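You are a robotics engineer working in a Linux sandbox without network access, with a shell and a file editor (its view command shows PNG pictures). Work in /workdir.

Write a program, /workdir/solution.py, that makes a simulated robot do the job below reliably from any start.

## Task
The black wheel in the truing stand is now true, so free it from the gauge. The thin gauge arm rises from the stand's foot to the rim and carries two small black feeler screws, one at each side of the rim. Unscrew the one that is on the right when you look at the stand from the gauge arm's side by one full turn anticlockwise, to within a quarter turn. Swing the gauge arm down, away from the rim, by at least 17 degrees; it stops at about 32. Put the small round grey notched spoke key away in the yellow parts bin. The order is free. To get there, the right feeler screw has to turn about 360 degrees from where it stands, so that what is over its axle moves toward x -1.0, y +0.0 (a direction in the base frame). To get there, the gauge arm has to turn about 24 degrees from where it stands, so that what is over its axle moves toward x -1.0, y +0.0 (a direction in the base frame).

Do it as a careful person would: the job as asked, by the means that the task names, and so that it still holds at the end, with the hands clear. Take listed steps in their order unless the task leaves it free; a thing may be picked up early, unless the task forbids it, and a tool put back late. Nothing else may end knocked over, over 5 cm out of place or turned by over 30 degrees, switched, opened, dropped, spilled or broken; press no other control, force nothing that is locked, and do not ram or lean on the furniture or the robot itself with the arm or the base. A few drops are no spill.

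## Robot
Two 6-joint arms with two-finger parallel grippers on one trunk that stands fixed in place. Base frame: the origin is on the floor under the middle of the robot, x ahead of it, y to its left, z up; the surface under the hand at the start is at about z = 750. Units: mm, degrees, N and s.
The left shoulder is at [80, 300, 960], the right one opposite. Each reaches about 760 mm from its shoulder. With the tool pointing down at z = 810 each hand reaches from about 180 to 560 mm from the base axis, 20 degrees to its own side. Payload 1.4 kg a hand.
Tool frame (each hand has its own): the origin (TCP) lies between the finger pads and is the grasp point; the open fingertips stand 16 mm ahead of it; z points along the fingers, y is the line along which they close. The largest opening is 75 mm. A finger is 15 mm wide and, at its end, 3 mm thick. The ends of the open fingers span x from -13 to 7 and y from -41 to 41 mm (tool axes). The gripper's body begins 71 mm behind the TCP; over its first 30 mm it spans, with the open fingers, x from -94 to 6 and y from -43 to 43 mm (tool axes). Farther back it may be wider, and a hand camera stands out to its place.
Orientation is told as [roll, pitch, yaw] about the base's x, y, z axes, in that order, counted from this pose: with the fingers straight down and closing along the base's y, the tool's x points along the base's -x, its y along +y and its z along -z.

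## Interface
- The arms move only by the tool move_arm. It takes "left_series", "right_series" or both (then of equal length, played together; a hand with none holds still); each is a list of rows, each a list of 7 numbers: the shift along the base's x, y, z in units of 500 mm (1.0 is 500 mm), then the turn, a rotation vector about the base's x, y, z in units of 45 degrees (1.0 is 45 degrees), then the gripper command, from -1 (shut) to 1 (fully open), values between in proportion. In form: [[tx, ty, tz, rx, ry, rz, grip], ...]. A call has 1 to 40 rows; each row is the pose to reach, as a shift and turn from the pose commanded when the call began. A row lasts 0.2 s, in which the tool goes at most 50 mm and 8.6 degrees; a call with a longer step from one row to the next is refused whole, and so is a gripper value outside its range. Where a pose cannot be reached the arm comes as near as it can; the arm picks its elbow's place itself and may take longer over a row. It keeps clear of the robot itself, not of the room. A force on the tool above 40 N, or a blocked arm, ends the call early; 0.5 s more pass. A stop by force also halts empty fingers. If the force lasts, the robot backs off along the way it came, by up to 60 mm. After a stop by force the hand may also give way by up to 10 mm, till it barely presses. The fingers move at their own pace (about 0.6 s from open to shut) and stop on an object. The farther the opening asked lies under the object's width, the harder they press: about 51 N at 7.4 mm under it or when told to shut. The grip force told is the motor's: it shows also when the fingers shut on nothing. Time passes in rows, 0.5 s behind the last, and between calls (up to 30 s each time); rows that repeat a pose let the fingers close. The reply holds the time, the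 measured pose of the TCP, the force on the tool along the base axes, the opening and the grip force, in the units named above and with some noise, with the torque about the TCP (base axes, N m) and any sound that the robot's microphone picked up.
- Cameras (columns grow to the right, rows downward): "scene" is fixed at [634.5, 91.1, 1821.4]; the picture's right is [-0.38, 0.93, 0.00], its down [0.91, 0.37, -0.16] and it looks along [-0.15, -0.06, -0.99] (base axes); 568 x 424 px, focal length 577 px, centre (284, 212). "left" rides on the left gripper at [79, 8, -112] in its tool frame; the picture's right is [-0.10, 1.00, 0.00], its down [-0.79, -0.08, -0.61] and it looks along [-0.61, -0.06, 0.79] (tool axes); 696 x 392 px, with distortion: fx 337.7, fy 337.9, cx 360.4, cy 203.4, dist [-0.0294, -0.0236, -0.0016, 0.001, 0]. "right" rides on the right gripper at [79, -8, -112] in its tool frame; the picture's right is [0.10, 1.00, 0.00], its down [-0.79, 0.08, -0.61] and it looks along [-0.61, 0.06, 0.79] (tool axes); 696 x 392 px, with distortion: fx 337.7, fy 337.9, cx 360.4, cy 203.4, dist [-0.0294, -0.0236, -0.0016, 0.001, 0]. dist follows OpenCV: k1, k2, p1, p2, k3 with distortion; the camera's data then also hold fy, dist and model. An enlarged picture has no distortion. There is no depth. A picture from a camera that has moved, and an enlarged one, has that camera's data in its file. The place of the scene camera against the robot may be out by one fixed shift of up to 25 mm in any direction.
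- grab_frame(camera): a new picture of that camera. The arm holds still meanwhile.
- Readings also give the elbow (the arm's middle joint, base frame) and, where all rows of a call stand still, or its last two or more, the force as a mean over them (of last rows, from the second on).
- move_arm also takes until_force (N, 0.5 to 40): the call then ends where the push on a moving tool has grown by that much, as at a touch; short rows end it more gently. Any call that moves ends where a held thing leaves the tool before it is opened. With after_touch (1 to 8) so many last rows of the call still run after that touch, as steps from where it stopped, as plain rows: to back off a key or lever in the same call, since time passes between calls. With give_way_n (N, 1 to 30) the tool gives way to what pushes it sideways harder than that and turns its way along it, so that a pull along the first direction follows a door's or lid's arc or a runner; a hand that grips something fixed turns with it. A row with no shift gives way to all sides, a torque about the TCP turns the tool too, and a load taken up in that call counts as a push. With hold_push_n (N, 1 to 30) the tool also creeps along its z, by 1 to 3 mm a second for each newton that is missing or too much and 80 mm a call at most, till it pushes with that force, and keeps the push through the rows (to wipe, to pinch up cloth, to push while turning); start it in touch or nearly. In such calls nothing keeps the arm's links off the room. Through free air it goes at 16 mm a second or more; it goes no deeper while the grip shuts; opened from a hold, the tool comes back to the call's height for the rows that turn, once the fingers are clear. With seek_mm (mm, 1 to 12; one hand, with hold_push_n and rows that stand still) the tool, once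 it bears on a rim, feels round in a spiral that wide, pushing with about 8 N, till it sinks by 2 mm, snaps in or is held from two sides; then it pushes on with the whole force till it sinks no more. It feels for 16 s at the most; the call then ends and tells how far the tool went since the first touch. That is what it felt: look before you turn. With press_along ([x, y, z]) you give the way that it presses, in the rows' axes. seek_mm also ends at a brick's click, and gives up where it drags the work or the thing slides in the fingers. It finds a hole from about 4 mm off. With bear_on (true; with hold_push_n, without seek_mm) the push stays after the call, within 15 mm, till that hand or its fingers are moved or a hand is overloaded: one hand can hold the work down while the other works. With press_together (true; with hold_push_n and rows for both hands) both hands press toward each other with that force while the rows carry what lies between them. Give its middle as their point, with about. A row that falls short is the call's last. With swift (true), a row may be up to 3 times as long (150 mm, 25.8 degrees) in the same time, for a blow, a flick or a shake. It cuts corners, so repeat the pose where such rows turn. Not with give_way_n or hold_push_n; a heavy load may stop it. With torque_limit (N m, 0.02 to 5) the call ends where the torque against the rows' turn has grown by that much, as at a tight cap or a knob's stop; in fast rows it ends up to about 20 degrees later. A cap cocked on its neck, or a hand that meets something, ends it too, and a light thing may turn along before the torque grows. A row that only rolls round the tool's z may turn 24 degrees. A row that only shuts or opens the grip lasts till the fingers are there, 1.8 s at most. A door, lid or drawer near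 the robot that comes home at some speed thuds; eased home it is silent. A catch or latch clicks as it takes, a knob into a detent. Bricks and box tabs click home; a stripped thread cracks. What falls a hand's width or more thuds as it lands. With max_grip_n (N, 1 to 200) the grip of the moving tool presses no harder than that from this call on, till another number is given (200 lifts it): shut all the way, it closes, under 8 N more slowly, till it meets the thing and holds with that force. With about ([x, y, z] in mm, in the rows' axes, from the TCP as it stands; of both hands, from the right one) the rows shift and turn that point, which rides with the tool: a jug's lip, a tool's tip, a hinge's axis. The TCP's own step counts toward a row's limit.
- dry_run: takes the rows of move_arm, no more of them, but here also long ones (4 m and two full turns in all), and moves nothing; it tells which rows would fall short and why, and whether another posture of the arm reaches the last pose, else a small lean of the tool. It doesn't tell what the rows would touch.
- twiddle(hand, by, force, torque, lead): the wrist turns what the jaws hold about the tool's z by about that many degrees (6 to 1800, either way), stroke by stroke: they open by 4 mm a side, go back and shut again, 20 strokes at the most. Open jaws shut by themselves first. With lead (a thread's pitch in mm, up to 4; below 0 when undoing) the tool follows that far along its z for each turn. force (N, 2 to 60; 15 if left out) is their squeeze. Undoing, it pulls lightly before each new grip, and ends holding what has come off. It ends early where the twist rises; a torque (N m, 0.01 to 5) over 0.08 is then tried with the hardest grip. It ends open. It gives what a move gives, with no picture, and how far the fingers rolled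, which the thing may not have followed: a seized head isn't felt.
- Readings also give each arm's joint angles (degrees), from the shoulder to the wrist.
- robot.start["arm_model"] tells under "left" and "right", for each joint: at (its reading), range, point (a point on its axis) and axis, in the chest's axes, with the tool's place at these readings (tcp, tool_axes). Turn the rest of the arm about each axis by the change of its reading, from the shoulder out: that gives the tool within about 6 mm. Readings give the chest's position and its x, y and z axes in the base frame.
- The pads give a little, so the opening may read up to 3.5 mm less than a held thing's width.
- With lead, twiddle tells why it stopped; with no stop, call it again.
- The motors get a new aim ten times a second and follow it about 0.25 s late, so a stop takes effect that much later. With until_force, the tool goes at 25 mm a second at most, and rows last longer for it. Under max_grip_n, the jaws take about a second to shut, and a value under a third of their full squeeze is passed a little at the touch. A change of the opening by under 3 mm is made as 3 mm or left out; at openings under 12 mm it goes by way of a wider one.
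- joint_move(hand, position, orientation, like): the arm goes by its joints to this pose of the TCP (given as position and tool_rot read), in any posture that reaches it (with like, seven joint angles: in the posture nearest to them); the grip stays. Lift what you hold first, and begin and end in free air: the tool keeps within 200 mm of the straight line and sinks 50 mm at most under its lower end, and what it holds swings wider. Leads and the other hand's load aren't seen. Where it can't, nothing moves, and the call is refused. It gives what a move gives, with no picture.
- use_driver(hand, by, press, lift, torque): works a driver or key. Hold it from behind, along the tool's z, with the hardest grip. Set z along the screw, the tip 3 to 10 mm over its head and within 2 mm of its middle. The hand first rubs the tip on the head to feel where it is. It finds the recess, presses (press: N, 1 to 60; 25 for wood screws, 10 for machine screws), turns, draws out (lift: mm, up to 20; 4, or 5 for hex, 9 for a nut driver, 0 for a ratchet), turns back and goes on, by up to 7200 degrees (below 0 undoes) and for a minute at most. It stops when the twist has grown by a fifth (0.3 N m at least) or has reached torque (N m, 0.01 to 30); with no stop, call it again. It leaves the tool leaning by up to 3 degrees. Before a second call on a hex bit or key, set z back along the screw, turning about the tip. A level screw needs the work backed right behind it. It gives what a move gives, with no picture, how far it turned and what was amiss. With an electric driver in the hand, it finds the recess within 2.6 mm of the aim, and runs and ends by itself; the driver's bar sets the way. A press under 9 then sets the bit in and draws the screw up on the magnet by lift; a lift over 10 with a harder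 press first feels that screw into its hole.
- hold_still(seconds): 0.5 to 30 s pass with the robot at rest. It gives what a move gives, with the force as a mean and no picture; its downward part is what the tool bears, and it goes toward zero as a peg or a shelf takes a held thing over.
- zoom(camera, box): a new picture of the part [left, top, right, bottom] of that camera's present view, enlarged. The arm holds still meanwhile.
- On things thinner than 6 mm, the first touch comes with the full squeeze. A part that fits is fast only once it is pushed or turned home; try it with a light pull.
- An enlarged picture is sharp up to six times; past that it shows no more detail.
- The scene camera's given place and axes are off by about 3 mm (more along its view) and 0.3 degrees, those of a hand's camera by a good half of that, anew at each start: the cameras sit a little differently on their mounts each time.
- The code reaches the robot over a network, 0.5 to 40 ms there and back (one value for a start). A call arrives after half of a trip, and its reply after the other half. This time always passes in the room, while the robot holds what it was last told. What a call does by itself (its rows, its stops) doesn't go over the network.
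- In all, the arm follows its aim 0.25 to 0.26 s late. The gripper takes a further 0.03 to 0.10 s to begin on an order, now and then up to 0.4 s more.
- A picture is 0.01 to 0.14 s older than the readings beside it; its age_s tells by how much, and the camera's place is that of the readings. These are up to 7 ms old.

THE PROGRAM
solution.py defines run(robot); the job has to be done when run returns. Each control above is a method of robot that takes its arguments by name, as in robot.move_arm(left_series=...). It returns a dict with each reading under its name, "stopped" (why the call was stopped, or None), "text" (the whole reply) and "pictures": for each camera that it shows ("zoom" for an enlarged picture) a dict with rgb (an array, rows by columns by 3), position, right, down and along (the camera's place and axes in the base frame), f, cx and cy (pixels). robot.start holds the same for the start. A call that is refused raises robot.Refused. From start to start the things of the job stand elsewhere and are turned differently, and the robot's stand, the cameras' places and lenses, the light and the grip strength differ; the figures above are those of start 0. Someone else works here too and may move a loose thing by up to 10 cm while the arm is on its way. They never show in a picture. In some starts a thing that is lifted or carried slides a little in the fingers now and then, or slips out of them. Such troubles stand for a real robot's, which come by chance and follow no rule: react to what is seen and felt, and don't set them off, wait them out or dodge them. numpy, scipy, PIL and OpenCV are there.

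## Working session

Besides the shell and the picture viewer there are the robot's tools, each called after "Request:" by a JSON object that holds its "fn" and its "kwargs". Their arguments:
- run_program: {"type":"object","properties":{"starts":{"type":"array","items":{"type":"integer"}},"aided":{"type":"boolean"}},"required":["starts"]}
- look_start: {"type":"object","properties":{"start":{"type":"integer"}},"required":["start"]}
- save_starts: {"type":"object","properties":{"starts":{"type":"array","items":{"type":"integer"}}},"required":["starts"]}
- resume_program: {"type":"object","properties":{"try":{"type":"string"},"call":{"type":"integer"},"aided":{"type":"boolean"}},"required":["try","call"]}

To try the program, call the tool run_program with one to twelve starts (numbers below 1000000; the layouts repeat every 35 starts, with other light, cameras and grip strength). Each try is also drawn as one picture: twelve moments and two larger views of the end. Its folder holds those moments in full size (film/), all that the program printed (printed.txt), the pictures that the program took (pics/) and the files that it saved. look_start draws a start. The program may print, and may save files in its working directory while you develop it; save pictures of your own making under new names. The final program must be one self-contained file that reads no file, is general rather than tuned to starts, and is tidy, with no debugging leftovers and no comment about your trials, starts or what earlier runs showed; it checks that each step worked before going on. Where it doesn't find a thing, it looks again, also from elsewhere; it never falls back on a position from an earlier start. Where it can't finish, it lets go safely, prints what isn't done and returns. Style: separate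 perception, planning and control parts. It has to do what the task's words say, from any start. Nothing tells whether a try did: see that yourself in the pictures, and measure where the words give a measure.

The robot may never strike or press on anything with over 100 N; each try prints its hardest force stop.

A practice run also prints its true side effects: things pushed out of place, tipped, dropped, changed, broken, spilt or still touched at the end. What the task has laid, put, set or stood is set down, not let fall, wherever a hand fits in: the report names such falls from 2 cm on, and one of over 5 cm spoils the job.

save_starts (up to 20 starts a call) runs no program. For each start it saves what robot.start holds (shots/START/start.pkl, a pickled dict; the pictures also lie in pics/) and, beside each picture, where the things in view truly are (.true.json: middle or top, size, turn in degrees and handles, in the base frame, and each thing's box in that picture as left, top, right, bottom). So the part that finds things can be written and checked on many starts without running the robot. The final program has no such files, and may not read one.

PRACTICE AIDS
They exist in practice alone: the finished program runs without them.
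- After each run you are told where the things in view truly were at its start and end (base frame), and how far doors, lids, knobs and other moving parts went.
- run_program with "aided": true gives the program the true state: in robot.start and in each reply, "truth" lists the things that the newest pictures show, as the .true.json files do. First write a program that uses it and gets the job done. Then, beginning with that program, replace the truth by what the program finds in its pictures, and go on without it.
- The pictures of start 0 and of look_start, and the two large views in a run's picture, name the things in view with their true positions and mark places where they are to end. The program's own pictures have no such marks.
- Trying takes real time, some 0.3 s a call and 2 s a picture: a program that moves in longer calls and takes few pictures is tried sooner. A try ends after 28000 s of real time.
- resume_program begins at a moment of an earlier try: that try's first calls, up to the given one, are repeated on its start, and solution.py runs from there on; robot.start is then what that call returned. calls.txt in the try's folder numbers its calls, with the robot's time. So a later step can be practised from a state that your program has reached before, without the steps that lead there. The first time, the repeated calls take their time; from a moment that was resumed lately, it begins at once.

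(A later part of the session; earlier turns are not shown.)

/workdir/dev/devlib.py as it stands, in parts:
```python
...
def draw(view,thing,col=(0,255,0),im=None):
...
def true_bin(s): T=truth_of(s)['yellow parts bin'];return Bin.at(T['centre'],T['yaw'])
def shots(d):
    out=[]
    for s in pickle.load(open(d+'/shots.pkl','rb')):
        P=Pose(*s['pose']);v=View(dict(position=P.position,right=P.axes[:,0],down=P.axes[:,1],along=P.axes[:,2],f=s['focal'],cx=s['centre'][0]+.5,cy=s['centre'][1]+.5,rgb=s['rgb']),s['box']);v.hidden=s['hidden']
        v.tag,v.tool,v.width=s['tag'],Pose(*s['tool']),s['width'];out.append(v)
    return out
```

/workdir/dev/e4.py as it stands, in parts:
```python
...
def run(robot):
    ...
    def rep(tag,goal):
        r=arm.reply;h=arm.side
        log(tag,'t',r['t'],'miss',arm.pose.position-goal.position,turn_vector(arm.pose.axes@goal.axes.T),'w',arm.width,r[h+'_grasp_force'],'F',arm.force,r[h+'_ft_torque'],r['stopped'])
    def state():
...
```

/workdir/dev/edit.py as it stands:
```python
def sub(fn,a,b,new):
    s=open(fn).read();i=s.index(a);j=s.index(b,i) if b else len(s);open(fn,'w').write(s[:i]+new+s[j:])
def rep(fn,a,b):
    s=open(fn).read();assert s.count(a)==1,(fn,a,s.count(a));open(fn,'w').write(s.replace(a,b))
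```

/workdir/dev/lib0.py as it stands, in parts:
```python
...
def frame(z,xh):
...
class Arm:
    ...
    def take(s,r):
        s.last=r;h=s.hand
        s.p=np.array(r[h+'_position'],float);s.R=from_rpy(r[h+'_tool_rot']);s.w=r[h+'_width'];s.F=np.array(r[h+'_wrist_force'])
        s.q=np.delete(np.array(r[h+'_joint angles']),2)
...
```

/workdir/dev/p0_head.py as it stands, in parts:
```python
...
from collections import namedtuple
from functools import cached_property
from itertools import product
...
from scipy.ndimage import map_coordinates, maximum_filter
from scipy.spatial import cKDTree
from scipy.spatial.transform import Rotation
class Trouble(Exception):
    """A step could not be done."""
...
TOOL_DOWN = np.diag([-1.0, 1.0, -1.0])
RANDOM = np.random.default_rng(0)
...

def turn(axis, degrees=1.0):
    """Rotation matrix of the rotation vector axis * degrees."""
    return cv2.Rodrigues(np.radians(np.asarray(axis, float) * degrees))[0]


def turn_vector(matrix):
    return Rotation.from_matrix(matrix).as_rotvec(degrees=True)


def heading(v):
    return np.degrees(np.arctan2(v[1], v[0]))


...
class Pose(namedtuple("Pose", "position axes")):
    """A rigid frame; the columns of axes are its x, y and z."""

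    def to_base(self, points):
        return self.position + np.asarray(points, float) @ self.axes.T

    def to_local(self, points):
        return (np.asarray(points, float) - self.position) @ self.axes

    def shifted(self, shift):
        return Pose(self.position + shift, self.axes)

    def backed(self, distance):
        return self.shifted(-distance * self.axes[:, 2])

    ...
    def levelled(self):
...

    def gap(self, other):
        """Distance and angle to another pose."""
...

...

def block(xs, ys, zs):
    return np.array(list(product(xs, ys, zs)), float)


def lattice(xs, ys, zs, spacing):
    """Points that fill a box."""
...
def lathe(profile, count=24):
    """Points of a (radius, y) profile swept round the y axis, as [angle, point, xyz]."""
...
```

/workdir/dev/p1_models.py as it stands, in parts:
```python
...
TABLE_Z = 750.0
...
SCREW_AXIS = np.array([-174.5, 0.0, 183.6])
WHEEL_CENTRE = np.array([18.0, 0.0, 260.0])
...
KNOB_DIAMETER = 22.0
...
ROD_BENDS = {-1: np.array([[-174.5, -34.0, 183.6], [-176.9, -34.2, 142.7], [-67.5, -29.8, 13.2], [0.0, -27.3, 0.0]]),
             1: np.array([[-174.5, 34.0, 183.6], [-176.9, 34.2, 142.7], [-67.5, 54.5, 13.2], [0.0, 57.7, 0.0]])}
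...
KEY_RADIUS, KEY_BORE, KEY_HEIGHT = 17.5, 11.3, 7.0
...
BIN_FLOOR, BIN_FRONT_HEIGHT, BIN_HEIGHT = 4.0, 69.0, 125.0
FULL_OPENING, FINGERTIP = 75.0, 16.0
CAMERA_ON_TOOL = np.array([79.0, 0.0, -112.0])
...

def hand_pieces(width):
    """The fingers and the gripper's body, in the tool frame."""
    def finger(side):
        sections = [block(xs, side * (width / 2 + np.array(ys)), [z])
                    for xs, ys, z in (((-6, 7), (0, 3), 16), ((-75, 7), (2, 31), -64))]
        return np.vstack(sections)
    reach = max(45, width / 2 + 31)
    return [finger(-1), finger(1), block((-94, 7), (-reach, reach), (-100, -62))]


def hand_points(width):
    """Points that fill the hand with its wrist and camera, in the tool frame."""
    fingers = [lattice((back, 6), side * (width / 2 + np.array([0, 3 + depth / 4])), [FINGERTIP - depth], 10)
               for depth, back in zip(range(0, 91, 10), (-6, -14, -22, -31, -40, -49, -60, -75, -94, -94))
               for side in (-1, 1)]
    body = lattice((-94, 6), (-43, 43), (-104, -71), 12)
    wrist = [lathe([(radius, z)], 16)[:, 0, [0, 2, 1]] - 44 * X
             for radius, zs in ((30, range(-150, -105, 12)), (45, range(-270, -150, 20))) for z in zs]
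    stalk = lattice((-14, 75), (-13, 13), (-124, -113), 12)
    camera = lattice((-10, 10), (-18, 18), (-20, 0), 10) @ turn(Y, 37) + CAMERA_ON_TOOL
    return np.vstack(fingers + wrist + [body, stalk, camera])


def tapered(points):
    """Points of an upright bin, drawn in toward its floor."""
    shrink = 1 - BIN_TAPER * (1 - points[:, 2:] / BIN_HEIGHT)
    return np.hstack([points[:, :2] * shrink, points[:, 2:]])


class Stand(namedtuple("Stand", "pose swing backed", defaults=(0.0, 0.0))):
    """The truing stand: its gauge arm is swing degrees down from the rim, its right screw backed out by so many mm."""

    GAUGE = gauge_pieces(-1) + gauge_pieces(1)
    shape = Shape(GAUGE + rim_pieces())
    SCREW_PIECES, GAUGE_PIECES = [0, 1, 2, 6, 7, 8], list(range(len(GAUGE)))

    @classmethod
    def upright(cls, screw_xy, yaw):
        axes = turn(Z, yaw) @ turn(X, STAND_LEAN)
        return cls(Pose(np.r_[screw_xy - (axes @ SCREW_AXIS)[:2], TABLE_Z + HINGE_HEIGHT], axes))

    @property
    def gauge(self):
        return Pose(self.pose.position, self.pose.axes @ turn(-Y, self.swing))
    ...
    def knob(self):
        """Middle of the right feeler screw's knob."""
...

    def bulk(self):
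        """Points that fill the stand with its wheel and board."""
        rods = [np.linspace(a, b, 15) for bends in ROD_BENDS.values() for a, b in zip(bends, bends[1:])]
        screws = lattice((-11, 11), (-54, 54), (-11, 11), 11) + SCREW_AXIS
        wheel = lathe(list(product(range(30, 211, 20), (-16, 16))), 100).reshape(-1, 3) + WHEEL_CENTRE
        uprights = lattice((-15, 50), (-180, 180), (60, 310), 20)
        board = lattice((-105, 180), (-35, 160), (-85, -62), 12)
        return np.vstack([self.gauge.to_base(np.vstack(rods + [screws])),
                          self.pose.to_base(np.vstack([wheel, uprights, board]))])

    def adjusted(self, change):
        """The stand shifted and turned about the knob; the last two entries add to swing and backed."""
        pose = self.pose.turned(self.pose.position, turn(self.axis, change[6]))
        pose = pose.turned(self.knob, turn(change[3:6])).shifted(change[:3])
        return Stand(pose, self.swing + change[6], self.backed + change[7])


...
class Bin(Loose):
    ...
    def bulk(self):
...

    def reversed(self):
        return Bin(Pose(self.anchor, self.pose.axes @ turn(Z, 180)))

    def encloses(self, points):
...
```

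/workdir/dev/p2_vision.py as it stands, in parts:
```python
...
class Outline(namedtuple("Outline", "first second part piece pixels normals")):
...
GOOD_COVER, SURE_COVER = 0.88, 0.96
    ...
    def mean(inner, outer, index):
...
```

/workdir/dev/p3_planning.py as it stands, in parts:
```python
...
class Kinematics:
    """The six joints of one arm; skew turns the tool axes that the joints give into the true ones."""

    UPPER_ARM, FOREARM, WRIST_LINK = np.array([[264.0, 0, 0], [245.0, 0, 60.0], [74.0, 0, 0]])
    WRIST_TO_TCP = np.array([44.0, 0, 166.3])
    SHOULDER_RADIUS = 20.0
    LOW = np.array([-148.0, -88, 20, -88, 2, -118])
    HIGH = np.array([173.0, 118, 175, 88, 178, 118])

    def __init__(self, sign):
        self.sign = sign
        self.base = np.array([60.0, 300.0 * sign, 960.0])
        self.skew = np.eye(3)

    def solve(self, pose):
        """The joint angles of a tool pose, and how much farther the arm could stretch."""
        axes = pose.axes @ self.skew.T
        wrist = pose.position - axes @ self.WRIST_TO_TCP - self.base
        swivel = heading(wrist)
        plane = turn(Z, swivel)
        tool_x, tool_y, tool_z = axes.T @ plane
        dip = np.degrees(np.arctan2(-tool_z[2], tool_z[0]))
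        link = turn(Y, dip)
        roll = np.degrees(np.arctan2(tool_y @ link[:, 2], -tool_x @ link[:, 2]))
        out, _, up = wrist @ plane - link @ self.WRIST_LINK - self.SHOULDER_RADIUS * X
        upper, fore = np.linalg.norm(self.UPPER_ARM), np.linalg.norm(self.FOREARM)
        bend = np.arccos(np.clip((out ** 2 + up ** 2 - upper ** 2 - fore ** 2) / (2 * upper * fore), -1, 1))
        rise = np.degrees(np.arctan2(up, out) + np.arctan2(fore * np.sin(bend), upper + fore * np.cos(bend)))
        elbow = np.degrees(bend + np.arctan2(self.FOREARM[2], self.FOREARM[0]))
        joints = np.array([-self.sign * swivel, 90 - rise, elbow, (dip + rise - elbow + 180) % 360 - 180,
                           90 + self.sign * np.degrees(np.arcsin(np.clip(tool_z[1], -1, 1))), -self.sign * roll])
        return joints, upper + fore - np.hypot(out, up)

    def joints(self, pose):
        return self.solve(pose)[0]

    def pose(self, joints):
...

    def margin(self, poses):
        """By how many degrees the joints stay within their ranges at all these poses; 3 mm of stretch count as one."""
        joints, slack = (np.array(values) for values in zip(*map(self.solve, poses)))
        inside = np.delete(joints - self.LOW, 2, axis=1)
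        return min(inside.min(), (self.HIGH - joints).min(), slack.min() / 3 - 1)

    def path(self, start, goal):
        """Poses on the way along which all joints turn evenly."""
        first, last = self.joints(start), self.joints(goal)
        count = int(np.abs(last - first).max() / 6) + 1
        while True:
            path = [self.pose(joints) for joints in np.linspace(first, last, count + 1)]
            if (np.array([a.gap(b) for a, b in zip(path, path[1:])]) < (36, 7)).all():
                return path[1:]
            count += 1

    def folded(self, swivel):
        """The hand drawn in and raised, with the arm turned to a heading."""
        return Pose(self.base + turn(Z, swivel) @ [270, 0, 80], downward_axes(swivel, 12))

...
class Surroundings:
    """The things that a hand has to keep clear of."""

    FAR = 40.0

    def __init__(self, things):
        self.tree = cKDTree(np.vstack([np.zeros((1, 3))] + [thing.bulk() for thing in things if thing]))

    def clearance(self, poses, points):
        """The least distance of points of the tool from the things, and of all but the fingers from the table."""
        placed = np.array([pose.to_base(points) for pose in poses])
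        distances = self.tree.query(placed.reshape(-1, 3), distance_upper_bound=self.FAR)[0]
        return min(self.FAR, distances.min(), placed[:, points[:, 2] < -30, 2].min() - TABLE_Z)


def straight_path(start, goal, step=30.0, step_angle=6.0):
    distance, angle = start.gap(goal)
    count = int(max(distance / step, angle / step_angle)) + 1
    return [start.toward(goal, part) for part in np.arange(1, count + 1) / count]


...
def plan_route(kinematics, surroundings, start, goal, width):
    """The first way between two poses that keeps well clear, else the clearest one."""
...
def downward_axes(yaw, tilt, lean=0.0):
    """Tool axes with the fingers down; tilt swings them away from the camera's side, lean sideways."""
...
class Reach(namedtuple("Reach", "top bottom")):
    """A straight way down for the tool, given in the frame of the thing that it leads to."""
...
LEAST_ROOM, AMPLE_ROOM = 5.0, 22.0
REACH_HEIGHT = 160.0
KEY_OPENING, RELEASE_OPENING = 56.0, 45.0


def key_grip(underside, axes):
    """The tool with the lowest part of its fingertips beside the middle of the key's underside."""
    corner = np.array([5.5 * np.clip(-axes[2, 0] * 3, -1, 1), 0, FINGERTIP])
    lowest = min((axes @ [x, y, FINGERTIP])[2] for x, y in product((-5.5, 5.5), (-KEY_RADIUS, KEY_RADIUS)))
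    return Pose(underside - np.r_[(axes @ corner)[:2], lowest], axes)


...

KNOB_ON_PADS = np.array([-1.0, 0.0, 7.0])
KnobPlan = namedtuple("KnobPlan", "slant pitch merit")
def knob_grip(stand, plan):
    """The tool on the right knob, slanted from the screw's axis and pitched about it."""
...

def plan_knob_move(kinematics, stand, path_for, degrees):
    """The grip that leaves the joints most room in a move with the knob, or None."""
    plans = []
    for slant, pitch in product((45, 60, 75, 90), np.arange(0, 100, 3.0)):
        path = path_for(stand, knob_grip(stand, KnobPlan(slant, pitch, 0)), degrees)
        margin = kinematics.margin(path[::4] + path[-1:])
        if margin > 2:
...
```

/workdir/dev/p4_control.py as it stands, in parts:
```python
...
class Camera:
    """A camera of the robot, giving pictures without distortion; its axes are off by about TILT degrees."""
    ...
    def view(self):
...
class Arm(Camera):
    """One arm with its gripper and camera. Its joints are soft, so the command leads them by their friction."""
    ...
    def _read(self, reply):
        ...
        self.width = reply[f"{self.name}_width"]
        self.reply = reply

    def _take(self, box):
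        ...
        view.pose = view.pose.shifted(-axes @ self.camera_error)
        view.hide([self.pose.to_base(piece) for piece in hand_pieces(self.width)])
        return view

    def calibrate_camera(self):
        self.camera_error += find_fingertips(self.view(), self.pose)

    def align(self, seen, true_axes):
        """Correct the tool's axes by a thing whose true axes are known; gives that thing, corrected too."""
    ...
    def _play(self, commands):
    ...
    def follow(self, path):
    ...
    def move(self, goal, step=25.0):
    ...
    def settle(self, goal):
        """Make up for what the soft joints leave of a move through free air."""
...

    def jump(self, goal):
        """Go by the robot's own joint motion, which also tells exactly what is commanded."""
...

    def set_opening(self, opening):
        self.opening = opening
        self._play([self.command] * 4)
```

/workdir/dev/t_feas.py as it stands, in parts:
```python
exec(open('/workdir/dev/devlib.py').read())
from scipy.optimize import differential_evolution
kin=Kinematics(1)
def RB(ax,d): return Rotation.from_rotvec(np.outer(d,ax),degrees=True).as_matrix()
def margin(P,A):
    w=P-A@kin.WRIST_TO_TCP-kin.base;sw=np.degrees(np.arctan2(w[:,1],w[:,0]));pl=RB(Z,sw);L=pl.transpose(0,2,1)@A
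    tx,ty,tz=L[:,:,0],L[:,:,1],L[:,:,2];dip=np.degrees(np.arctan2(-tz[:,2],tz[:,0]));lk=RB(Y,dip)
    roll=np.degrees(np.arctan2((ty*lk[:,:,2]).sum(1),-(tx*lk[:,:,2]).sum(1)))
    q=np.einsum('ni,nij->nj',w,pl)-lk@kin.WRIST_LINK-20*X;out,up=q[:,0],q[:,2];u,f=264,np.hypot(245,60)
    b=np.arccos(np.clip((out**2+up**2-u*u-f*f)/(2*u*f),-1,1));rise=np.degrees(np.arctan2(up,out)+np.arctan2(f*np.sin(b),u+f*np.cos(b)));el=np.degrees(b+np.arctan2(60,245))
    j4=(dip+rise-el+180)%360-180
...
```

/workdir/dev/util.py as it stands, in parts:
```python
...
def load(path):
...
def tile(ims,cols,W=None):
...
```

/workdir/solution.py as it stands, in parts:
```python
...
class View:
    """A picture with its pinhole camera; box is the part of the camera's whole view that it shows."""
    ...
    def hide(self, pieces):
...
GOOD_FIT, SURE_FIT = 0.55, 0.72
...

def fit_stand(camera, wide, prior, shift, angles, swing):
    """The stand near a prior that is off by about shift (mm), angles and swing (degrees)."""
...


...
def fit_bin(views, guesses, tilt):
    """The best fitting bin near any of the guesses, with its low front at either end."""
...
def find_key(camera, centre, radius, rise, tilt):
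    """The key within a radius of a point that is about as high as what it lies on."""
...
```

```bash
cd /workdir/dev; python - <<'E'
exec(open('edit.py').read())
rep('p0_head.py','from scipy.spatial import cKDTree','from scipy.optimize import differential_evolution\nfrom scipy.spatial import cKDTree')
sub('p0_head.py','def turn(axis','def turn_vector','''def turn(axis, degrees=1.0):
    """Rotation matrix of the rotation vector axis * degrees; a stack of them for an array of angles."""
    return Rotation.from_rotvec(np.multiply.outer(degrees, axis), degrees=True).as_matrix()


''')
rep('p0_head.py','np.arctan2(v[1], v[0])','np.arctan2(v[..., 1], v[..., 0])')
rep('p0_head.py','''the columns of axes are its x, y and z."""
''','''the columns of axes are its x, y and z."""

    @classmethod
    def stack(cls, poses):
        return cls(*map(np.array, zip(*poses)))
''')
rep('p0_head.py','def block(xs','''class Solid:
    """The distance, up to FAR, from a body that is given by points which fill it."""

    FAR = 40.0

    def __init__(self, points, spacing):
        self.spacing, self.origin = spacing, points.min(axis=0) - self.FAR
        counts = np.ceil((np.ptp(points, axis=0) + 2 * self.FAR) / spacing).astype(int) + 1
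        nodes = self.origin + spacing * np.moveaxis(np.indices(counts), 0, -1)
        self.field = np.minimum(cKDTree(points).query(nodes, distance_upper_bound=self.FAR)[0], self.FAR)

    def distance(self, points):
        at = np.moveaxis(points - self.origin, -1, 0) / self.spacing
        return map_coordinates(self.field, at, order=1, cval=self.FAR)


def block(xs''')
sub('p1_models.py','def hand_points','def tapered','''def hand_points(width):
    """Points on the hand with its wrist and camera, in the tool frame."""
    fingers = [lattice((back, 6), [side * (width / 2 + 3 + depth / 4)], [FINGERTIP - depth], 12)
               for depth, back in zip(range(0, 91, 10), (-6, -14, -22, -31, -40, -49, -60, -75, -94, -94))
               for side in (-1, 1)]
    body = lattice((-94, 6), (-43, 43), (-104, -71), 12)
    body = body[np.isin(body[:, 0], (-94, 6)) | np.isin(body[:, 1], (-43, 43))]
    wrist = [lathe([(radius, z)], 14)[:, 0, [0, 2, 1]] - 44 * X
             for radius, zs in ((30, range(-150, -105, 15)), (45, range(-270, -150, 30))) for z in zs]
    stalk = lattice((-14, 75), (-13, 13), [-113], 13)
    camera = lattice((-10, 10), (-18, 18), (-20, 0), 12) @ turn(Y, 37) + CAMERA_ON_TOOL
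    return np.vstack(fingers + wrist + [body, stalk, camera])


def gauge_solid():
    rods = [np.linspace(a, b, 25) for bends in ROD_BENDS.values() for a, b in zip(bends, bends[1:])]
    return Solid(np.vstack(rods + [lattice((-11, 11), (-54, 54), (-11, 11), 6) + SCREW_AXIS]), 6)


def stand_solid():
    wheel = lathe(list(product(range(30, 211, 12), (-16, 0, 16))), 130).reshape(-1, 3) + WHEEL_CENTRE
    uprights = lattice((-15, 50), (-180, 180), (60, 310), 12)
    board = lattice((-105, 180), (-35, 160), (-85, -62), 8)
    return Solid(np.vstack([wheel, uprights, board]), 8)


''')
sub('p1_models.py','    def bulk(self):\n        """Points that fill the stand','    def adjusted','''    def distance(self, points):
        return np.minimum(self.FRAME_SOLID.distance(self.pose.to_local(points)),
                          self.GAUGE_SOLID.distance(self.gauge.to_local(points)))

''')
rep('p1_models.py','    SCREW_PIECES, GAUGE_PIECES = [0, 1, 2, 6, 7, 8], list(range(len(GAUGE)))\n','    SCREW_PIECES = [0, 1, 2, 6, 7, 8]\n    FRAME_SOLID, GAUGE_SOLID = stand_solid(), gauge_solid()\n')
sub('p1_models.py','\n    def bulk(self):','    def reversed','''    SOLID = Solid(tapered(np.vstack([lattice(*box, 3) for box in HIGH_WALLS + [FRONT, LIP]])), 3)

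    def distance(self, points):
        return self.SOLID.distance(self.pose.to_local(points))

''')
sub('p3_planning.py','    def solve','    def joints','''    def solve(self, pose):
        """The joint angles of a tool pose, or of a stack of them, and how much farther the arm could stretch."""
        axes = pose.axes @ self.skew.T
        wrist = pose.position - axes @ self.WRIST_TO_TCP - self.base
        swivel = heading(wrist)
        tool_x, tool_y, tool_z = (turn(Z, -swivel) @ axes).T
        dip = np.arctan2(-tool_z[2], tool_z[0])
        roll = np.arctan2(tool_y[0] * np.sin(dip) + tool_y[2] * np.cos(dip),
                          -tool_x[0] * np.sin(dip) - tool_x[2] * np.cos(dip))
        upper, fore, link = np.linalg.norm([self.UPPER_ARM, self.FOREARM, self.WRIST_LINK], axis=1)
        out = np.hypot(wrist[..., 0], wrist[..., 1]) - link * np.cos(dip) - self.SHOULDER_RADIUS
        up = wrist[..., 2] + link * np.sin(dip)
        bend = np.arccos(np.clip((out ** 2 + up ** 2 - upper ** 2 - fore ** 2) / (2 * upper * fore), -1, 1))
        rise = np.arctan2(up, out) + np.arctan2(fore * np.sin(bend), upper + fore * np.cos(bend))
        elbow = bend + np.arctan2(self.FOREARM[2], self.FOREARM[0])
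        joints = np.degrees([-self.sign * np.radians(swivel), np.pi / 2 - rise, elbow,
                             (dip + rise - elbow + np.pi) % (2 * np.pi) - np.pi,
                             np.pi / 2 + self.sign * np.arcsin(np.clip(tool_z[1], -1, 1)), -self.sign * roll])
        return joints.T, upper + fore - np.hypot(out, up)

''')
sub('p3_planning.py','    def margin','    def path','''    def margins(self, stack):
        """By how many degrees the joints stay within their ranges at each pose; 3 mm of stretch count as one."""
        joints, slack = self.solve(stack)
        return np.column_stack([joints - self.LOW, self.HIGH - joints, slack / 3 - 1]).min(axis=1)

    def margin(self, poses):
        return self.margins(Pose.stack(poses)).min()

''')
rep('p3_planning.py','LOW = np.array([-148.0, -88, 20,','LOW = np.array([-148.0, -88, 0,')
sub('p3_planning.py','    FAR = 40.0','def straight_path','''    def __init__(self, things):
        self.things = [thing for thing in things if thing]

    def clearances(self, stack, points):
        """At each pose, the least distance of tool points from the things, and of all but the fingers from the table."""
        placed = stack.position[:, None] + points @ stack.axes.transpose(0, 2, 1)
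        above_table = np.minimum(placed[:, points[:, 2] < -30, 2] - TABLE_Z, Solid.FAR)
        return np.hstack([above_table] + [thing.distance(placed) for thing in self.things]).min(axis=1)

    def clearance(self, poses, points):
        return self.clearances(Pose.stack(poses), points).min()


''')
sub('p3_planning.py','def key_grip','KNOB_ON_PADS','''def key_grips(undersides, axes):
    """A stack of tool poses with the lowest part of the fingertips beside the middle of the key's underside."""
    tips = axes @ block((-5.5, 5.5), (-KEY_RADIUS, KEY_RADIUS), [FINGERTIP]).T
    return Pose(undersides - np.column_stack([tips[:, :2].mean(axis=2), tips[:, 2].min(axis=1)]), axes)


def plan_reach(kinematics, surroundings, thing, points, bounds, cost):
    """The way down to a spot on a thing that gives the hand and the joints most room for its cost, or None.

    bounds limit the spot's x and y and the hand's tilt and lean; cost judges these four.
    """
    outward = turn(Z, heading(thing.anchor - kinematics.base))

    def poses(choices, part):
        x, y, tilt, lean, yaw, back, aside, raised = choices
        spots = thing.pose.to_base(np.column_stack([x, y, np.full(len(x), thing.FLOOR)]))
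        bottom = key_grips(spots, outward @ downward_axes(yaw, tilt, lean))
        way = np.column_stack([-back, aside, np.full(len(x), REACH_HEIGHT)]) @ outward.T
        return Pose(bottom.position + part * way, turn(outward @ Y, -part * raised) @ bottom.axes)

    def room_and_margin(choices):
        margin = np.minimum(*(kinematics.margins(poses(choices, part)) for part in (0, 1)))
        room, near = np.zeros(len(margin)), margin > -5
        for part in (0, 0.12, 0.3, 0.55, 0.9) if near.any() else ():
            clear = surroundings.clearances(poses(choices[:, near], part), points)
            room[near] = np.minimum(room[near], clear) if part else clear
        return room, margin

    def loss(choices):
        room, margin = room_and_margin(choices)
        slant = np.hypot(*choices[5:7]) / 50 + np.abs(choices[7]) / 15 + np.abs(choices[4]) / 50
        return slant + cost(*choices[:4]) - np.minimum(room, AMPLE_ROOM) - 2 * np.minimum(margin, 5 + margin / 25)

    results = []
    for yaws in 2 * [(-50, 50), (-140, -50), (50, 140)]:
        results.append(differential_evolution(loss, bounds + [yaws, (-40, 100), (-60, 60), (-15, 30)], popsize=12,
                                              maxiter=45, seed=RANDOM, polish=False, vectorized=True,
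                                              updating="deferred"))
        best = min(results, key=attrgetter("fun")).x[:, None]
        room, margin = room_and_margin(best)
        if room > AMPLE_ROOM - 2 - 4 * (len(results) // 3) and margin > 4:
            break
    if room < LEAST_ROOM or margin < 1:
        return None
    ends = (poses(best, part) for part in (1, 0))
    return Reach(*(Pose(thing.pose.to_local(end.position[0]), thing.pose.axes.T @ end.axes[0]) for end in ends))


def plan_pick(kinematics, surroundings, key):
    sight = np.linspace(CAMERA_ON_TOOL, [0, 0, 0], 15)
    return plan_reach(kinematics, surroundings, key, np.vstack([hand_points(KEY_OPENING), sight]),
                      [(0, 0), (0, 0), (-25, 45), (0, 0)], lambda x, y, tilt, lean: np.abs(tilt) / 5)


def plan_place(kinematics, surroundings, parts_bin, contents):
    """How to lay the key on the bin's floor, beside what lies there if the hand has room for that."""
    def cost(x, y, tilt, lean):
        free = np.hypot(x - contents[:, :1], y - contents[:, 1:2]).min(axis=0, initial=100)
        return np.clip(KEY_RADIUS + 20 - free, 0, 24) / 6 + np.abs(tilt) / 15 + np.abs(lean) / 10

    return plan_reach(kinematics, surroundings, parts_bin, hand_points(RELEASE_OPENING),
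                      [(-40, 40), (-82, 82), (-30, 50), (-30, 30)], cost)


''')
rep('p3_planning.py','KEY_OPENING, RELEASE_OPENING = 56.0, 45.0','KEY_OPENING, RELEASE_OPENING = 56.0, 44.0')
E
timeout 500 python t_plan.py 4 15 27 9 0 1 > a.txt & timeout 500 python t_plan.py 17 23 26 6 2 3 > b.txt; wait; sort -n a.txt b.txt
```

```text
0 pick [-19   5   0] room 35 marg 7 top [-15  -1] | bin [595 295] -94 [  1 -47] [-4 26 -1] room 22 marg 39 top [ 2 -3] 37 0 1
1 pick [30 45  0] room 22 marg 21 top [-10   1] | bin [630 280] -90 [  0 -55] [-1 20  0] room 22 marg 19 top [ 0 -2] 45 0 1
2 pick [27  0  0] room 32 marg 32 top [ 8 10] | bin [243 595] -51 [ -1 -66] [38  4  0] room 21 marg 46 top [ 0 -1] 57 0 1
3 pick [-141  -11    0] room 22 marg 5 top [-7 -3] | bin [607 276] 17 [ 18 -69] [-74  34  12] room 18 marg 10 top [ 13 -34] 58 1 2
4 pick [27 41  0] room 23 marg 35 top [-7  1] | bin [651 309] -2 [ 33 -68] [ 88  -1 -25] room 13 marg 5 top [-5 16] 61 0 6
6 pick [-137  -16    0] room 22 marg 6 top [-11  -5] | bin [599 269] 6 [ 19 -52] [ 96  -2 -12] room 21 marg 8 top [-6  5] 41 1 3
9 pick [-22   6   0] room 25 marg 5 top [-31   8] | bin [597 303] 104 [  0 -79] [20 48 -4] room 19 marg 26 top [18  0] 69 0 3
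15 pick [-69   3   0] room 22 marg 5 top [-25  12] | bin [646 257] 172 [-31 -37] [-96  -8  24] room 14 marg 5 top [1 5] 46 0 6
17 pick [-19  12   0] room 40 marg 7 top [1 3] | bin [639 320] 65 [ 16 -76] [-30  40  13] room 20 marg 6 top [16 -8] 65 0 1
23 pick [-22  23   0] room 40 marg 6 top [-3  1] | bin [641 297] -8 [ 28 -69] [ 83   6 -20] room 16 marg 5 top [-1  0] 60 0 5
26 pick [-7 29  0] room 23 marg 55 top [-8  5] | bin [617 288] 170 [-22 -46] [-100   -8   14] room 22 marg 6 top [ 2 11] 47 0 2
27 pick [-13   1   0] room 23 marg 6 top [-19  11] | bin [577 377] 64 [  9 -79] [-28  40   6] room 21 marg 10 top [ 7 -3] 69 0 1
```

```bash
cd /workdir/dev; python - <<'E'
exec(open('edit.py').read())
rep('p3_planning.py','''        if room > AMPLE_ROOM - 2 - 4 * (len(results) // 3) and margin > 4:''','''        if len(results) >= 3 and room > 15 and margin > 4:''')
rep('p3_planning.py','''    def __init__(self, things):
        self.things = [thing for thing in things if thing]
''','''    def __init__(self, things, offset=0.0):
        self.things, self.offset = [thing for thing in things if thing], offset
''')
rep('p3_planning.py','"""The things that a hand has to keep clear of."""','"""The things that a hand has to keep clear of; for that hand they all appear shifted by offset."""')
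rep('p3_planning.py','placed = stack.position[:, None] + points','placed = stack.position[:, None] - self.offset + points')
rep('p3_planning.py','''    def folded(self, swivel):''','''    def folded(self, swivel, tilt=12):''')
rep('p3_planning.py','downward_axes(swivel, 12))','downward_axes(swivel, tilt))')
rep('p3_planning.py','''    def loss(choices):
        room, margin = room_and_margin(choices)
        slant = np.hypot(*choices[5:7]) / 50 + np.abs(choices[7]) / 15 + np.abs(choices[4]) / 50
        return slant + cost(*choices[:4]) - np.minimum(room, AMPLE_ROOM) - 2 * np.minimum(margin, 5 + margin / 25)
''','''    def off_sight(stack):
        """By how many degrees the camera misses having the thing just ahead of the fingers."""
        x, _, z = (((thing.anchor - stack.position)[:, None] @ stack.axes)[:, 0] - CAMERA_ON_TOOL).T
        return np.maximum(np.abs(np.degrees(np.arctan2(-x, z)) - 23) - 6, 0)

    def loss(choices):
        room, margin = room_and_margin(choices)
        awkward = np.hypot(*choices[5:7]) / 50 + np.abs(choices[7]) / 15 + np.abs(choices[4]) / 50
        awkward += cost(*choices[:4]) + off_sight(poses(choices, 1)) / 5
        return awkward - np.minimum(room, AMPLE_ROOM) - 2 * np.minimum(margin, 5 + margin / 25)
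''')
rep('p3_planning.py','''        x, y, tilt, lean, yaw, back, aside, raised = choices
''','''        x, y, tilt, lean, yaw, back, aside, raised = choices
''')
rep('p3_planning.py','''        return Pose(bottom.position + part * way, turn(outward @ Y, -part * raised) @ bottom.axes)''','''        return Pose(bottom.position + part * way, bottom.axes @ turn(Y, -part * raised))''')
rep('p3_planning.py','(-40, 100), (-60, 60), (-15, 30)]','(-40, 100), (-60, 60), (-25, 30)]')
rep('p3_planning.py','''    return plan_reach(kinematics, surroundings, parts_bin, hand_points(RELEASE_OPENING),
''','''    key = lathe([(KEY_RADIUS - 5, FINGERTIP - 3)], 12)[:, 0, [0, 2, 1]]
    return plan_reach(kinematics, surroundings, parts_bin, np.vstack([hand_points(RELEASE_OPENING), key]),
''')
rep('p4_control.py','''        view.hide([self.pose.to_base(piece) for piece in hand_pieces(self.width)])
''','''        view.hide([self.pose.to_base(piece) for piece in hand_pieces(self.width, self.opening == 0)])
''')
rep('p1_models.py','''def hand_pieces(width):
    """The fingers and the gripper's body, in the tool frame."""''','''def hand_pieces(width, holding=False):
    """The fingers, the gripper's body and what it holds, in the tool frame."""''')
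rep('p1_models.py','''    return [finger(-1), finger(1), block((-94, 7), (-reach, reach), (-100, -62))]''','''    held = [block((-20, 20), (-width / 2, width / 2), (2, 24))] if holding else []
    return [finger(-1), finger(1), block((-94, 7), (-reach, reach), (-100, -62))] + held''')
rep('p4_control.py','''    def jump(self''','''    def feel_down(self, depth):
        """Lower the hand in short steps till it lags behind them, then ease off; tells whether it touched."""
        start = self.pose
        for step in np.arange(3, depth, 3):
            self.follow([start.shifted(-step * Z)])
            if step - (start.position - self.pose.position)[2] > 4.5:
                self.follow([self.pose.shifted(Z)])
                return True
        return False

    def jump(self''')
rep('p4_control.py','''        self._play([self.command] * 4)
''','''        self._play([self.command] * 4)

    def holds(self, width):
        return self.opening == 0 and -6 < self.width - width < 4
''')
E
cat > p5_job.py <<'E'
# ======================================================================================
# The job
# ======================================================================================

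SWING, LEAST_SWING = 24.0, 20.0
FULL_TURN, STROKE, TURN_TOLERANCE = 360.0, 60.0, 15.0
KNOB_OPENING, KNOB_STANDOFF = 50.0, 15.0
WORK_AREA = np.array([330.0, 0.0, TABLE_Z]), 640
ATTEMPTS = 5
FAILURES = (Trouble, np.linalg.LinAlgError)


class Workshop:
    """The robot's arms and cameras, and what is known of the things around them."""

    def __init__(self, robot):
        self.scene = Camera(robot, "scene")
        self.arms = [Arm(robot, "left", 1), Arm(robot, "right", -1)]
        self.stand = self.bin = None

    def prepare(self):
        for arm in self.arms:
            arm.calibrate_camera()
            arm.move(arm.pose.shifted(120 * Z))
            arm.jump(arm.kinematics.parked())

    def surroundings(self, offset=0.0):
        return Surroundings([self.stand, self.bin], offset)

    def travel(self, arm, goal):
        arm.follow(plan_route(arm.kinematics, self.surroundings(), arm.pose, goal, arm.width))

    def park(self):
        for arm in self.arms:
            parked = arm.kinematics.parked()
            if arm.pose.gap(parked)[0] > 30:
                self.travel(arm, parked)
                arm.jump(parked)

    def search(self, name, finder):
        """What a finder gives with the scene camera, or else with a hand's camera from several places."""
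        found = finder(self.scene) or finder(self.scene)
        for arm in self.arms:
            for tilt, swivel in product((12, 42), (-30, 10, 50)):
                if not found:
                    self.travel(arm, arm.kinematics.folded(swivel * arm.kinematics.sign, tilt))
                    found = finder(arm)
            self.park()
        if not found:
            raise Trouble(f"the {name} is nowhere to be seen")
        return found

    def find_stand(self):
        self.stand = self.stand or self.search("truing stand", find_stand)

    def nearest_arms(self, point):
        return sorted(self.arms, key=lambda arm: np.linalg.norm(point - arm.kinematics.base))


class KeyErrand:
    """Puts the spoke key away in the parts bin."""

    name = "the spoke key is not put away"

    def __init__(self, shop):
        self.shop = shop
        self.picked_from = None

    def attempt(self):
        shop = self.shop
        shop.find_stand()
        shop.bin, contents = shop.search("parts bin", find_bin)
        arm = self.holder()
        if not arm:
            key = shop.search("spoke key", lambda camera: find_key(camera, *WORK_AREA, 8))
            if shop.bin.encloses(key.anchor):
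                return
            arm = self.pick(key, contents)
        self.place(arm, contents)

    def holder(self):
        return next((arm for arm in self.shop.arms if arm.holds(2 * KEY_RADIUS)), None)

    def go_over(self, arm, known, plan, look):
        """Bring the hand to the top of a reach for a thing; gives the reach and the thing as that hand sees it."""
        thing = known
        for _ in range(3):
            reach = plan(arm.kinematics, self.shop.surroundings(thing.anchor - known.anchor), thing)
            if not reach:
                break
            self.shop.travel(arm, reach.at(thing, 1))
            thing = look(arm, thing, 16)
            if arm.kinematics.margin([reach.at(thing, 0), reach.at(thing, 1)]) > 1:
                return reach, thing
        raise Trouble("the hand can't reach there")

    @staticmethod
    def look_at_key(arm, key, shift):
        seen = find_key(arm, key.anchor, 3 * shift, shift)
        if not seen:
            raise Trouble("the key is no longer where it was")
        return arm.align(seen, np.eye(3))

    @staticmethod
    def look_at_bin(arm, parts_bin, shift):
        seen, cover = fit_bin(arm.view(), parts_bin, shift, min(shift / 3, 4))
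        if cover < GOOD_COVER:
            raise Trouble("the bin is no longer where it was")
        return arm.align(seen, seen.pose.levelled().axes)

    def pick(self, key, contents):
        shop = self.shop
        arm = shop.nearest_arms(shop.bin.anchor)[0]
        arm.set_opening(KEY_OPENING)
        reach, key = self.go_over(arm, key, plan_pick, self.look_at_key)
        try:
            for part in (0.5, 0.15):
                arm.move(reach.at(key, part))
                key = self.look_at_key(arm, key, 6)
            arm.move(reach.at(key, 0.035), 8)
            arm.settle(reach.at(key, 0.035))
            arm.feel_down(24)
            self.picked_from = arm.pose
            arm.set_opening(0)
            if not self.holder():
                arm.set_opening(KEY_OPENING)
        finally:
            arm.follow(straight_path(arm.pose, reach.at(key, 0.15), 8) + straight_path(reach.at(key, 0.15), reach.at(key, 1)))
        if not self.holder():
            raise Trouble("the fingers missed the key")
        return arm

    def place(self, arm, contents):
        reach, parts_bin = self.go_over(arm, self.shop.bin, partial(plan_place, contents=contents), self.look_at_bin)
        try:
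            for part in (1, 0.6):
                arm.move(reach.at(parts_bin, part))
                parts_bin = self.look_at_bin(arm, parts_bin, 4)
            arm.move(reach.at(parts_bin, 0.1), 12)
            arm.feel_down(36)
            if not self.holder():
                raise Trouble("the key slipped from the fingers")
            if (arm.pose.position - reach.at(parts_bin, 0).position)[2] > 22:
                raise Trouble("the hand was held up over the bin's floor")
            arm.set_opening(RELEASE_OPENING)
        finally:
            arm.move(reach.at(parts_bin, 0.2), 10)
            arm.move(reach.at(parts_bin, 1), 15)
        key = find_key(arm, parts_bin.anchor + BIN_FLOOR * Z, 130, 6)
        if not (key and parts_bin.encloses(key.anchor)):
            raise Trouble("the key is not to be seen in the bin")

    def let_go(self):
        """Put a key that is still held back where it was taken."""
        arm = self.holder()
        if arm:
            self.shop.travel(arm, self.picked_from.shifted(REACH_HEIGHT * Z))
            arm.move(self.picked_from.shifted(10 * Z))
            arm.feel_down(30)
            arm.set_opening(KEY_OPENING)
            arm.move(self.picked_from.shifted(REACH_HEIGHT * Z))


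class GaugeErrand:
    """Swings the gauge arm down and unscrews its right feeler screw, both by that screw's knob."""

    name = "the wheel is not freed from the gauge"

    def __init__(self, shop):
        self.shop = shop
        self.arm = None
        self.turned = 0.0

    def attempt(self):
        self.shop.find_stand()
        self.approach()
        try:
            for _ in range(14):
                swing, left = self.shop.stand.swing, FULL_TURN - self.turned
                if swing < LEAST_SWING:
                    self.move_knob(swing_path, SWING - swing)
                elif left > TURN_TOLERANCE:
                    self.move_knob(unscrew_path, min(left, STROKE))
                else:
                    return
            raise Trouble("the knob doesn't follow the hand")
        finally:
            self.withdraw()

    def plan(self, arm, path_for, degrees):
        return plan_knob_move(arm.kinematics, self.shop.stand, path_for, degrees)

    def look(self, shift, angle, swing):
        stand = self.shop.stand
        for wider in (1, 2):
            seen, score = fit_stand(self.arm, self.arm.view(), stand, wider * shift, angle, wider * swing)
            if score > GOOD_FIT:
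                self.shop.stand = self.arm.align(seen, stand.pose.axes)
                return
        raise Trouble("the gauge is not where it was expected")

    def approach(self):
        shop = self.shop
        plans = [(self.plan(arm, swing_path, max(SWING - shop.stand.swing, 1)), arm) for arm in shop.arms]
        plan, self.arm = max(plans, key=lambda entry: entry[0].merit if entry[0] else -np.inf)
        if not plan:
            raise Trouble("no hand can reach the knob")
        self.arm.set_opening(KNOB_OPENING)
        unsure = 8 if shop.stand.swing else 0.05
        shop.travel(self.arm, knob_grip(shop.stand, plan).backed(130))
        self.look(20, 4, unsure)
        self.arm.move(knob_grip(shop.stand, plan).backed(50))
        self.look(5, 1.5, unsure / 4)

    def move_knob(self, path_for, degrees):
        """Take the knob, carry it along a path, let go and see where it is then."""
        shop, arm = self.shop, self.arm
        plan = self.plan(arm, path_for, degrees)
        if not plan:
            raise Trouble("the hand can't follow the knob")
        arm.move(knob_grip(shop.stand, plan).shifted(-KNOB_STANDOFF * shop.stand.axis))
        self.look(4, 1.5, 1 if shop.stand.swing else 0.05)
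        grip = knob_grip(shop.stand, plan)
        arm.move(grip, 8)
        arm.settle(grip)
        arm.set_opening(0)
        start = arm.pose
        try:
            if arm.holds(KNOB_DIAMETER):
                arm.follow(path_for(shop.stand, start, degrees)[1:])
        finally:
            if arm.holds(KNOB_DIAMETER):
                angle = -turn_vector(arm.pose.axes @ start.axes.T) @ shop.stand.axis
                if path_for is swing_path:
                    shop.stand = shop.stand._replace(swing=shop.stand.swing + angle)
                else:
                    self.turned += angle
            arm.set_opening(KNOB_OPENING)
            arm.move(arm.pose.shifted(-KNOB_STANDOFF * shop.stand.axis))
        if path_for is swing_path or self.turned > FULL_TURN - TURN_TOLERANCE:
            self.look(6, 2, 4)

    def withdraw(self):
        self.arm.move(self.arm.pose.backed(90))

    def let_go(self):
        if self.arm:
            self.arm.set_opening(KNOB_OPENING)


def carry_out(errand, shop, failures):
    """Try an errand till it is done, with the arms drawn back between tries; gives what went wrong last, or None."""
    trouble = None
    for _ in range(ATTEMPTS):
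        try:
            shop.park()
            errand.attempt()
            return None
        except failures as error:
            trouble = error
    with suppress(*failures):
        errand.let_go()
    return trouble


def run(robot):
    failures = (Trouble, robot.Refused)
    shop = Workshop(robot)
    with suppress(*failures):
        shop.prepare()
    for errand in (KeyErrand(shop), GaugeErrand(shop)):
        trouble = carry_out(errand, shop, failures)
        if trouble:
            print(f"Not done: {errand.name} ({trouble})")
    with suppress(*failures):
        shop.park()
E
python - <<'E'
exec(open('/workdir/dev/edit.py').read())
import os;os.chdir('/workdir/dev')
rep('p0_head.py','from functools import cached_property','from contextlib import suppress\nfrom functools import cached_property, partial')
rep('p5_job.py','FAILURES = (Trouble, np.linalg.LinAlgError)\n','')
E
cat > build.sh <<'E'
#!/bin/bash
cd /workdir/dev; out=../solution.py; : > $out; first=1
for f in p[0-5]_*.py "$@"; do [ $first = 1 ] || printf '\n\n' >> $out; first=0; python -c "import sys;print(open('$f').read().strip('\n'))" >> $out; done
python -c "import ast;ast.parse(open('/workdir/solution.py').read())"
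E
cat > dbg.py <<'E'
import pickle,time,functools,traceback
np.set_printoptions(precision=1,suppress=True,linewidth=200)
LOG=open('log.txt','w');T0=time.process_time()
def log(*a): print('%4.0f'%(time.process_time()-T0),*a,file=LOG,flush=True)
SHOTS=[];STATE={}
def wrap(owner,name,after):
    get=(lambda:owner[name]) if isinstance(owner,dict) else (lambda:owner.__dict__[name])
    f=get();static=isinstance(f,staticmethod);f=f.__func__ if static else f
    @functools.wraps(f)
    def g(*a,**k):
        try: r=f(*a,**k)
        except Exception as e:
            log('EXC',name,repr(e)[:200]);raise
        after(r,*a,**k);return r
    g=staticmethod(g) if static else g
    if isinstance(owner,dict): owner[name]=g
    else: setattr(owner,name,g)
G=globals()
def att(p): e=Rotation.from_matrix(p.axes@TOOL_DOWN).as_euler('xyz',degrees=True);return np.array([e[2],-e[1],e[0]])
def take(v,cam,box):
    v.n=len(SHOTS);v.cam=cam;SHOTS.append(dict(tag=cam.name,view=v,fits=[],tool=tuple(getattr(cam,'pose',v.pose)),width=getattr(cam,'width',0)))
wrap(Camera,'_take',take)
def note(v,thing,score): SHOTS[v.n]['fits'].append((type(thing).__name__,tuple(thing.pose),tuple(thing[1:]),score))
def dump():
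    out=[]
    for s in SHOTS:
        v=s['view'];out.append(dict(s,view=None,pose=tuple(v.pose),focal=v.focal,centre=v.centre,png=cv2.imencode('.png',v.rgb.astype(np.uint8))[1],hidden=cv2.imencode('.png',v.hidden)[1],box=v.box))
    pickle.dump(out,open('shots.pkl','wb'))
def _fs(r,cam,wide,prior,*a):
    note(wide,*r)
    if len(SHOTS)>wide.n+1: note(SHOTS[wide.n+1]['view'],*r)
    log('#%d stand %.2f'%(wide.n,r.score),'knob',r.thing.knob,'d',r.thing.knob-prior.knob,'rot',turn_vector(r.thing.pose.axes@prior.pose.axes.T),'swing %.1f backed %.2f'%r.thing[1:])
wrap(G,'fit_stand',_fs)
def _fb(r,v,prior,*a): note(v,*r);log('#%d bin %.3f'%(v.n,r.score),r.thing.anchor,'yaw %.1f'%heading(r.thing.pose.axes[:,0]),'d',r.thing.anchor-prior.anchor,'rot',turn_vector(r.thing.pose.axes@prior.pose.axes.T))
wrap(G,'fit_bin',_fb)
def _fk(r,v,prior,*a): note(v,*r);log('#%d key %.2f'%(v.n,r.score),r.thing.anchor,'d',r.thing.anchor-prior.anchor,'rot',turn_vector(r.thing.pose.axes))
wrap(G,'fit_key',_fk)
wrap(Arm,'align',lambda r,a,*x:log('   skew',turn_vector(a.kinematics.skew),'anchor',r.anchor,'in tool',a.pose.to_local(r.anchor)))
wrap(Arm,'calibrate_camera',lambda r,a:log(a.name,'cam err',a.camera_error))
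def _pr(r,kin,S,thing,pts,*a):
    if not r: return log('NO PLAN')
    ps=[r.at(thing,x) for x in np.linspace(0,1,11)];log('reach',ps[0].position,att(ps[0]),'top',ps[-1].position,att(ps[-1]),'room %.0f margin %.0f'%(S.clearance(ps,pts),kin.margin(ps)))
wrap(G,'plan_reach',_pr)
wrap(G,'plan_knob_move',lambda r,k,s,p,d:log('knobplan',k.sign,p.__name__,'%.1f'%d,r and np.array(r)))
def _fo(r,a,path):
    R=a.reply;h=a.name
    log('  ',h[0],'t%.0f'%R['t'],len(path),'at',a.pose.position,'miss',a.pose.position-path[-1].position,'%.1f'%a.pose.gap(path[-1])[1],'w',a.width,'F',np.array(R[h+'_wrist_force']))
wrap(Arm,'follow',_fo)
wrap(Arm,'settle',lambda r,a,g:log('   settled',a.pose.position-g.position))
wrap(Arm,'feel_down',lambda r,a,d:log('touch',r,a.pose.position))
wrap(Arm,'set_opening',lambda r,a,o:log('opening',o,'->',a.width,a.reply[a.name+'_grasp_force']))
wrap(GaugeErrand,'move_knob',lambda r,e,*a:log('turned %.1f swing %.1f'%(e.turned,e.shop.stand.swing)))
for c in (KeyErrand,GaugeErrand): wrap(c,'attempt',lambda r,e:log('DONE',type(e).__name__))
wrap(Workshop,'park',lambda r,s:None)
_run=run
def run(robot):
    try: _run(robot)
    finally:
        dump();t=open('log.txt').read();print('pics',len(SHOTS),'cpu %.0f'%(time.process_time()-T0),[l[5:110] for l in t.split('\n') if 'EXC attempt' in l or 'EXC park' in l])
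E
sed -i 's/self.reply = reply/self.reply = reply/' p4_control.py; ./build.sh dbg.py; python - <<'E'
import re
s=open('/workdir/dev/devlib.py').read();i=s.index('def shots(d)')
s=s[:i]+'''def shots(d):
    out=[]
    for s in pickle.load(open(d+'/shots.pkl','rb')):
        P=Pose(*s['pose']);v=View(dict(position=P.position,right=P.axes[:,0],down=P.axes[:,1],along=P.axes[:,2],f=s['focal'],cx=s['centre'][0]+.5,cy=s['centre'][1]+.5,rgb=s['rgb'] if 'rgb' in s else cv2.imdecode(s['png'],1)),s['box'])
        v.hidden=s['hidden'] if 'rgb' in s else cv2.imdecode(s['hidden'],0)
        v.tag,v.tool,v.width=s['tag'],Pose(*s['tool']),s['width']
        v.fits=[(globals()[n](Pose(*p),*r),sc) for n,p,r,sc in s.get('fits',[])];out.append(v)
    return out
def rundir(s): return sorted(glob.glob(f'/workdir/runs/*_start{s}'))[-1]
'''
open('/workdir/dev/devlib.py','w').write(s)
open('/workdir/dev/show.py','w').write('''exec(open('/workdir/dev/devlib.py').read())
ims=[];cache={}
for a in sys.argv[2:]:
    s,ns=a.split(':');V=shots(rundir(s))
    for n in ns.split(','):
        v=V[int(n)];im=np.clip(v.rgb[:,:,::-1],0,255).astype(np.uint8).copy();im[v.hidden>0]=im[v.hidden>0]//4*3+np.array([50,0,0],np.uint8)
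        if v.fits: th,sc=max(v.fits,key=lambda f:f[1]);draw(v,th,im=im)
        cv2.putText(im,f'{s}#{n}'+(' %.2f'%sc if v.fits else ''),(5,22),0,.7,(255,255,0),2);ims.append(im)
c=int(sys.argv[1]);cv2.imwrite('/workdir/dev/t.png',tile(ims,c,min(696,1500//c)))
''')
E
cd /workdir; time python -c "import os;os.chdir('/tmp');exec(open('/workdir/solution.py').read())"
```

```text
real	0m3.360s
user	0m2.981s
sys	0m0.180s
```

Request:
{"fn": "run_program", "kwargs": {"starts": [0], "aided": true}}

```text
start 0: the program ran to its end; ended at 341 s after 226 calls; force stops 0; side effects: spoke key was dropped, not set down; round spoke key was let fall 19 cm into its place; picture: runs/011_start0/film.png
truly, at the start (base frame, mm): right feeler screw middle [664.0, -7.0, 1020.0], turned to -0.0 degrees (shut 2160.0, open -1440.0); gauge arm middle [737.0, 53.0, 916.0], turned to 0.5 degrees (shut 0.0, open 32.0); round spoke key middle [521.0, 135.0, 753.0], turned 52.0 degrees; yellow parts bin middle [595.0, 295.0, 812.0], turned -94.0 degrees; axle washer middle [594.0, 283.0, 755.0], turned -94.0 degrees; axle washer middle [631.0, 304.0, 755.0], turned -94.0 degrees; axle washer middle [643.0, 261.0, 755.0], turned -94.0 degrees; axle washer middle [662.0, 325.0, 755.0], turned -94.0 degrees; left feeler screw middle [663.0, 87.0, 1025.0], turned to 0.0 degrees (shut 2160.0, open -1440.0); narrow clear bag middle [745.0, 176.0, 772.0]; spoke nipple middle [702.0, 44.0, 981.0], turned to -15.0 degrees (shut 720.0, open -900.0); thick cardboard core middle [799.0, -210.0, 787.0], turned -90.0 degrees
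truly, at the end (base frame, mm): 
truly, parts that move: right feeler screw turns from 2160 (shut) to -1440 (open) degrees: -0 at the start, -0 to -0 on the way, -0 at the end; gauge arm turns from 0 (shut) to 32 (open) degrees: 0.5 at the start, 0.5 to 0.5 on the way, 0.5 at the end; left feeler screw turns from 2160 (shut) to -1440 (open) degrees: 0 at the start, 0 to 0 on the way, 0 at the end; spoke nipple turns from 720 (shut) to -900 (open) degrees: -15 at the start, -15 to 0 on the way, -15 at the end; spoke nipple turns from 720 (shut) to -900 (open) degrees: 0 at the start, 0 to 0 on the way, 0 at the end; spoke nipple turns from 720 (shut) to -900 (open) degrees: -15 at the start, -15 to -15 on the way, -15 at the end; spoke nipple turns from 720 (shut) to -900 (open) degrees: 0 at the start, 0 to 0 on the way, 0 at the end; spoke nipple turns from 720 (shut) to -900 (open) degrees: -270 at the start, -270 to -270 on the way, -270 at the end
Not done: the spoke key is not put away (the bin is no longer where it was)
pics 75 cpu 77 ["EXC attempt Trouble('the left arm was stopped: stopped in row 5 (left hand): the held thing left the tool", "EXC attempt Trouble('the bin is no longer where it was')", "EXC attempt Trouble('the bin is no longer where it was')", "EXC attempt Trouble('the bin is no longer where it was')", "EXC attempt Trouble('the bin is no longer where it was')"]
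```

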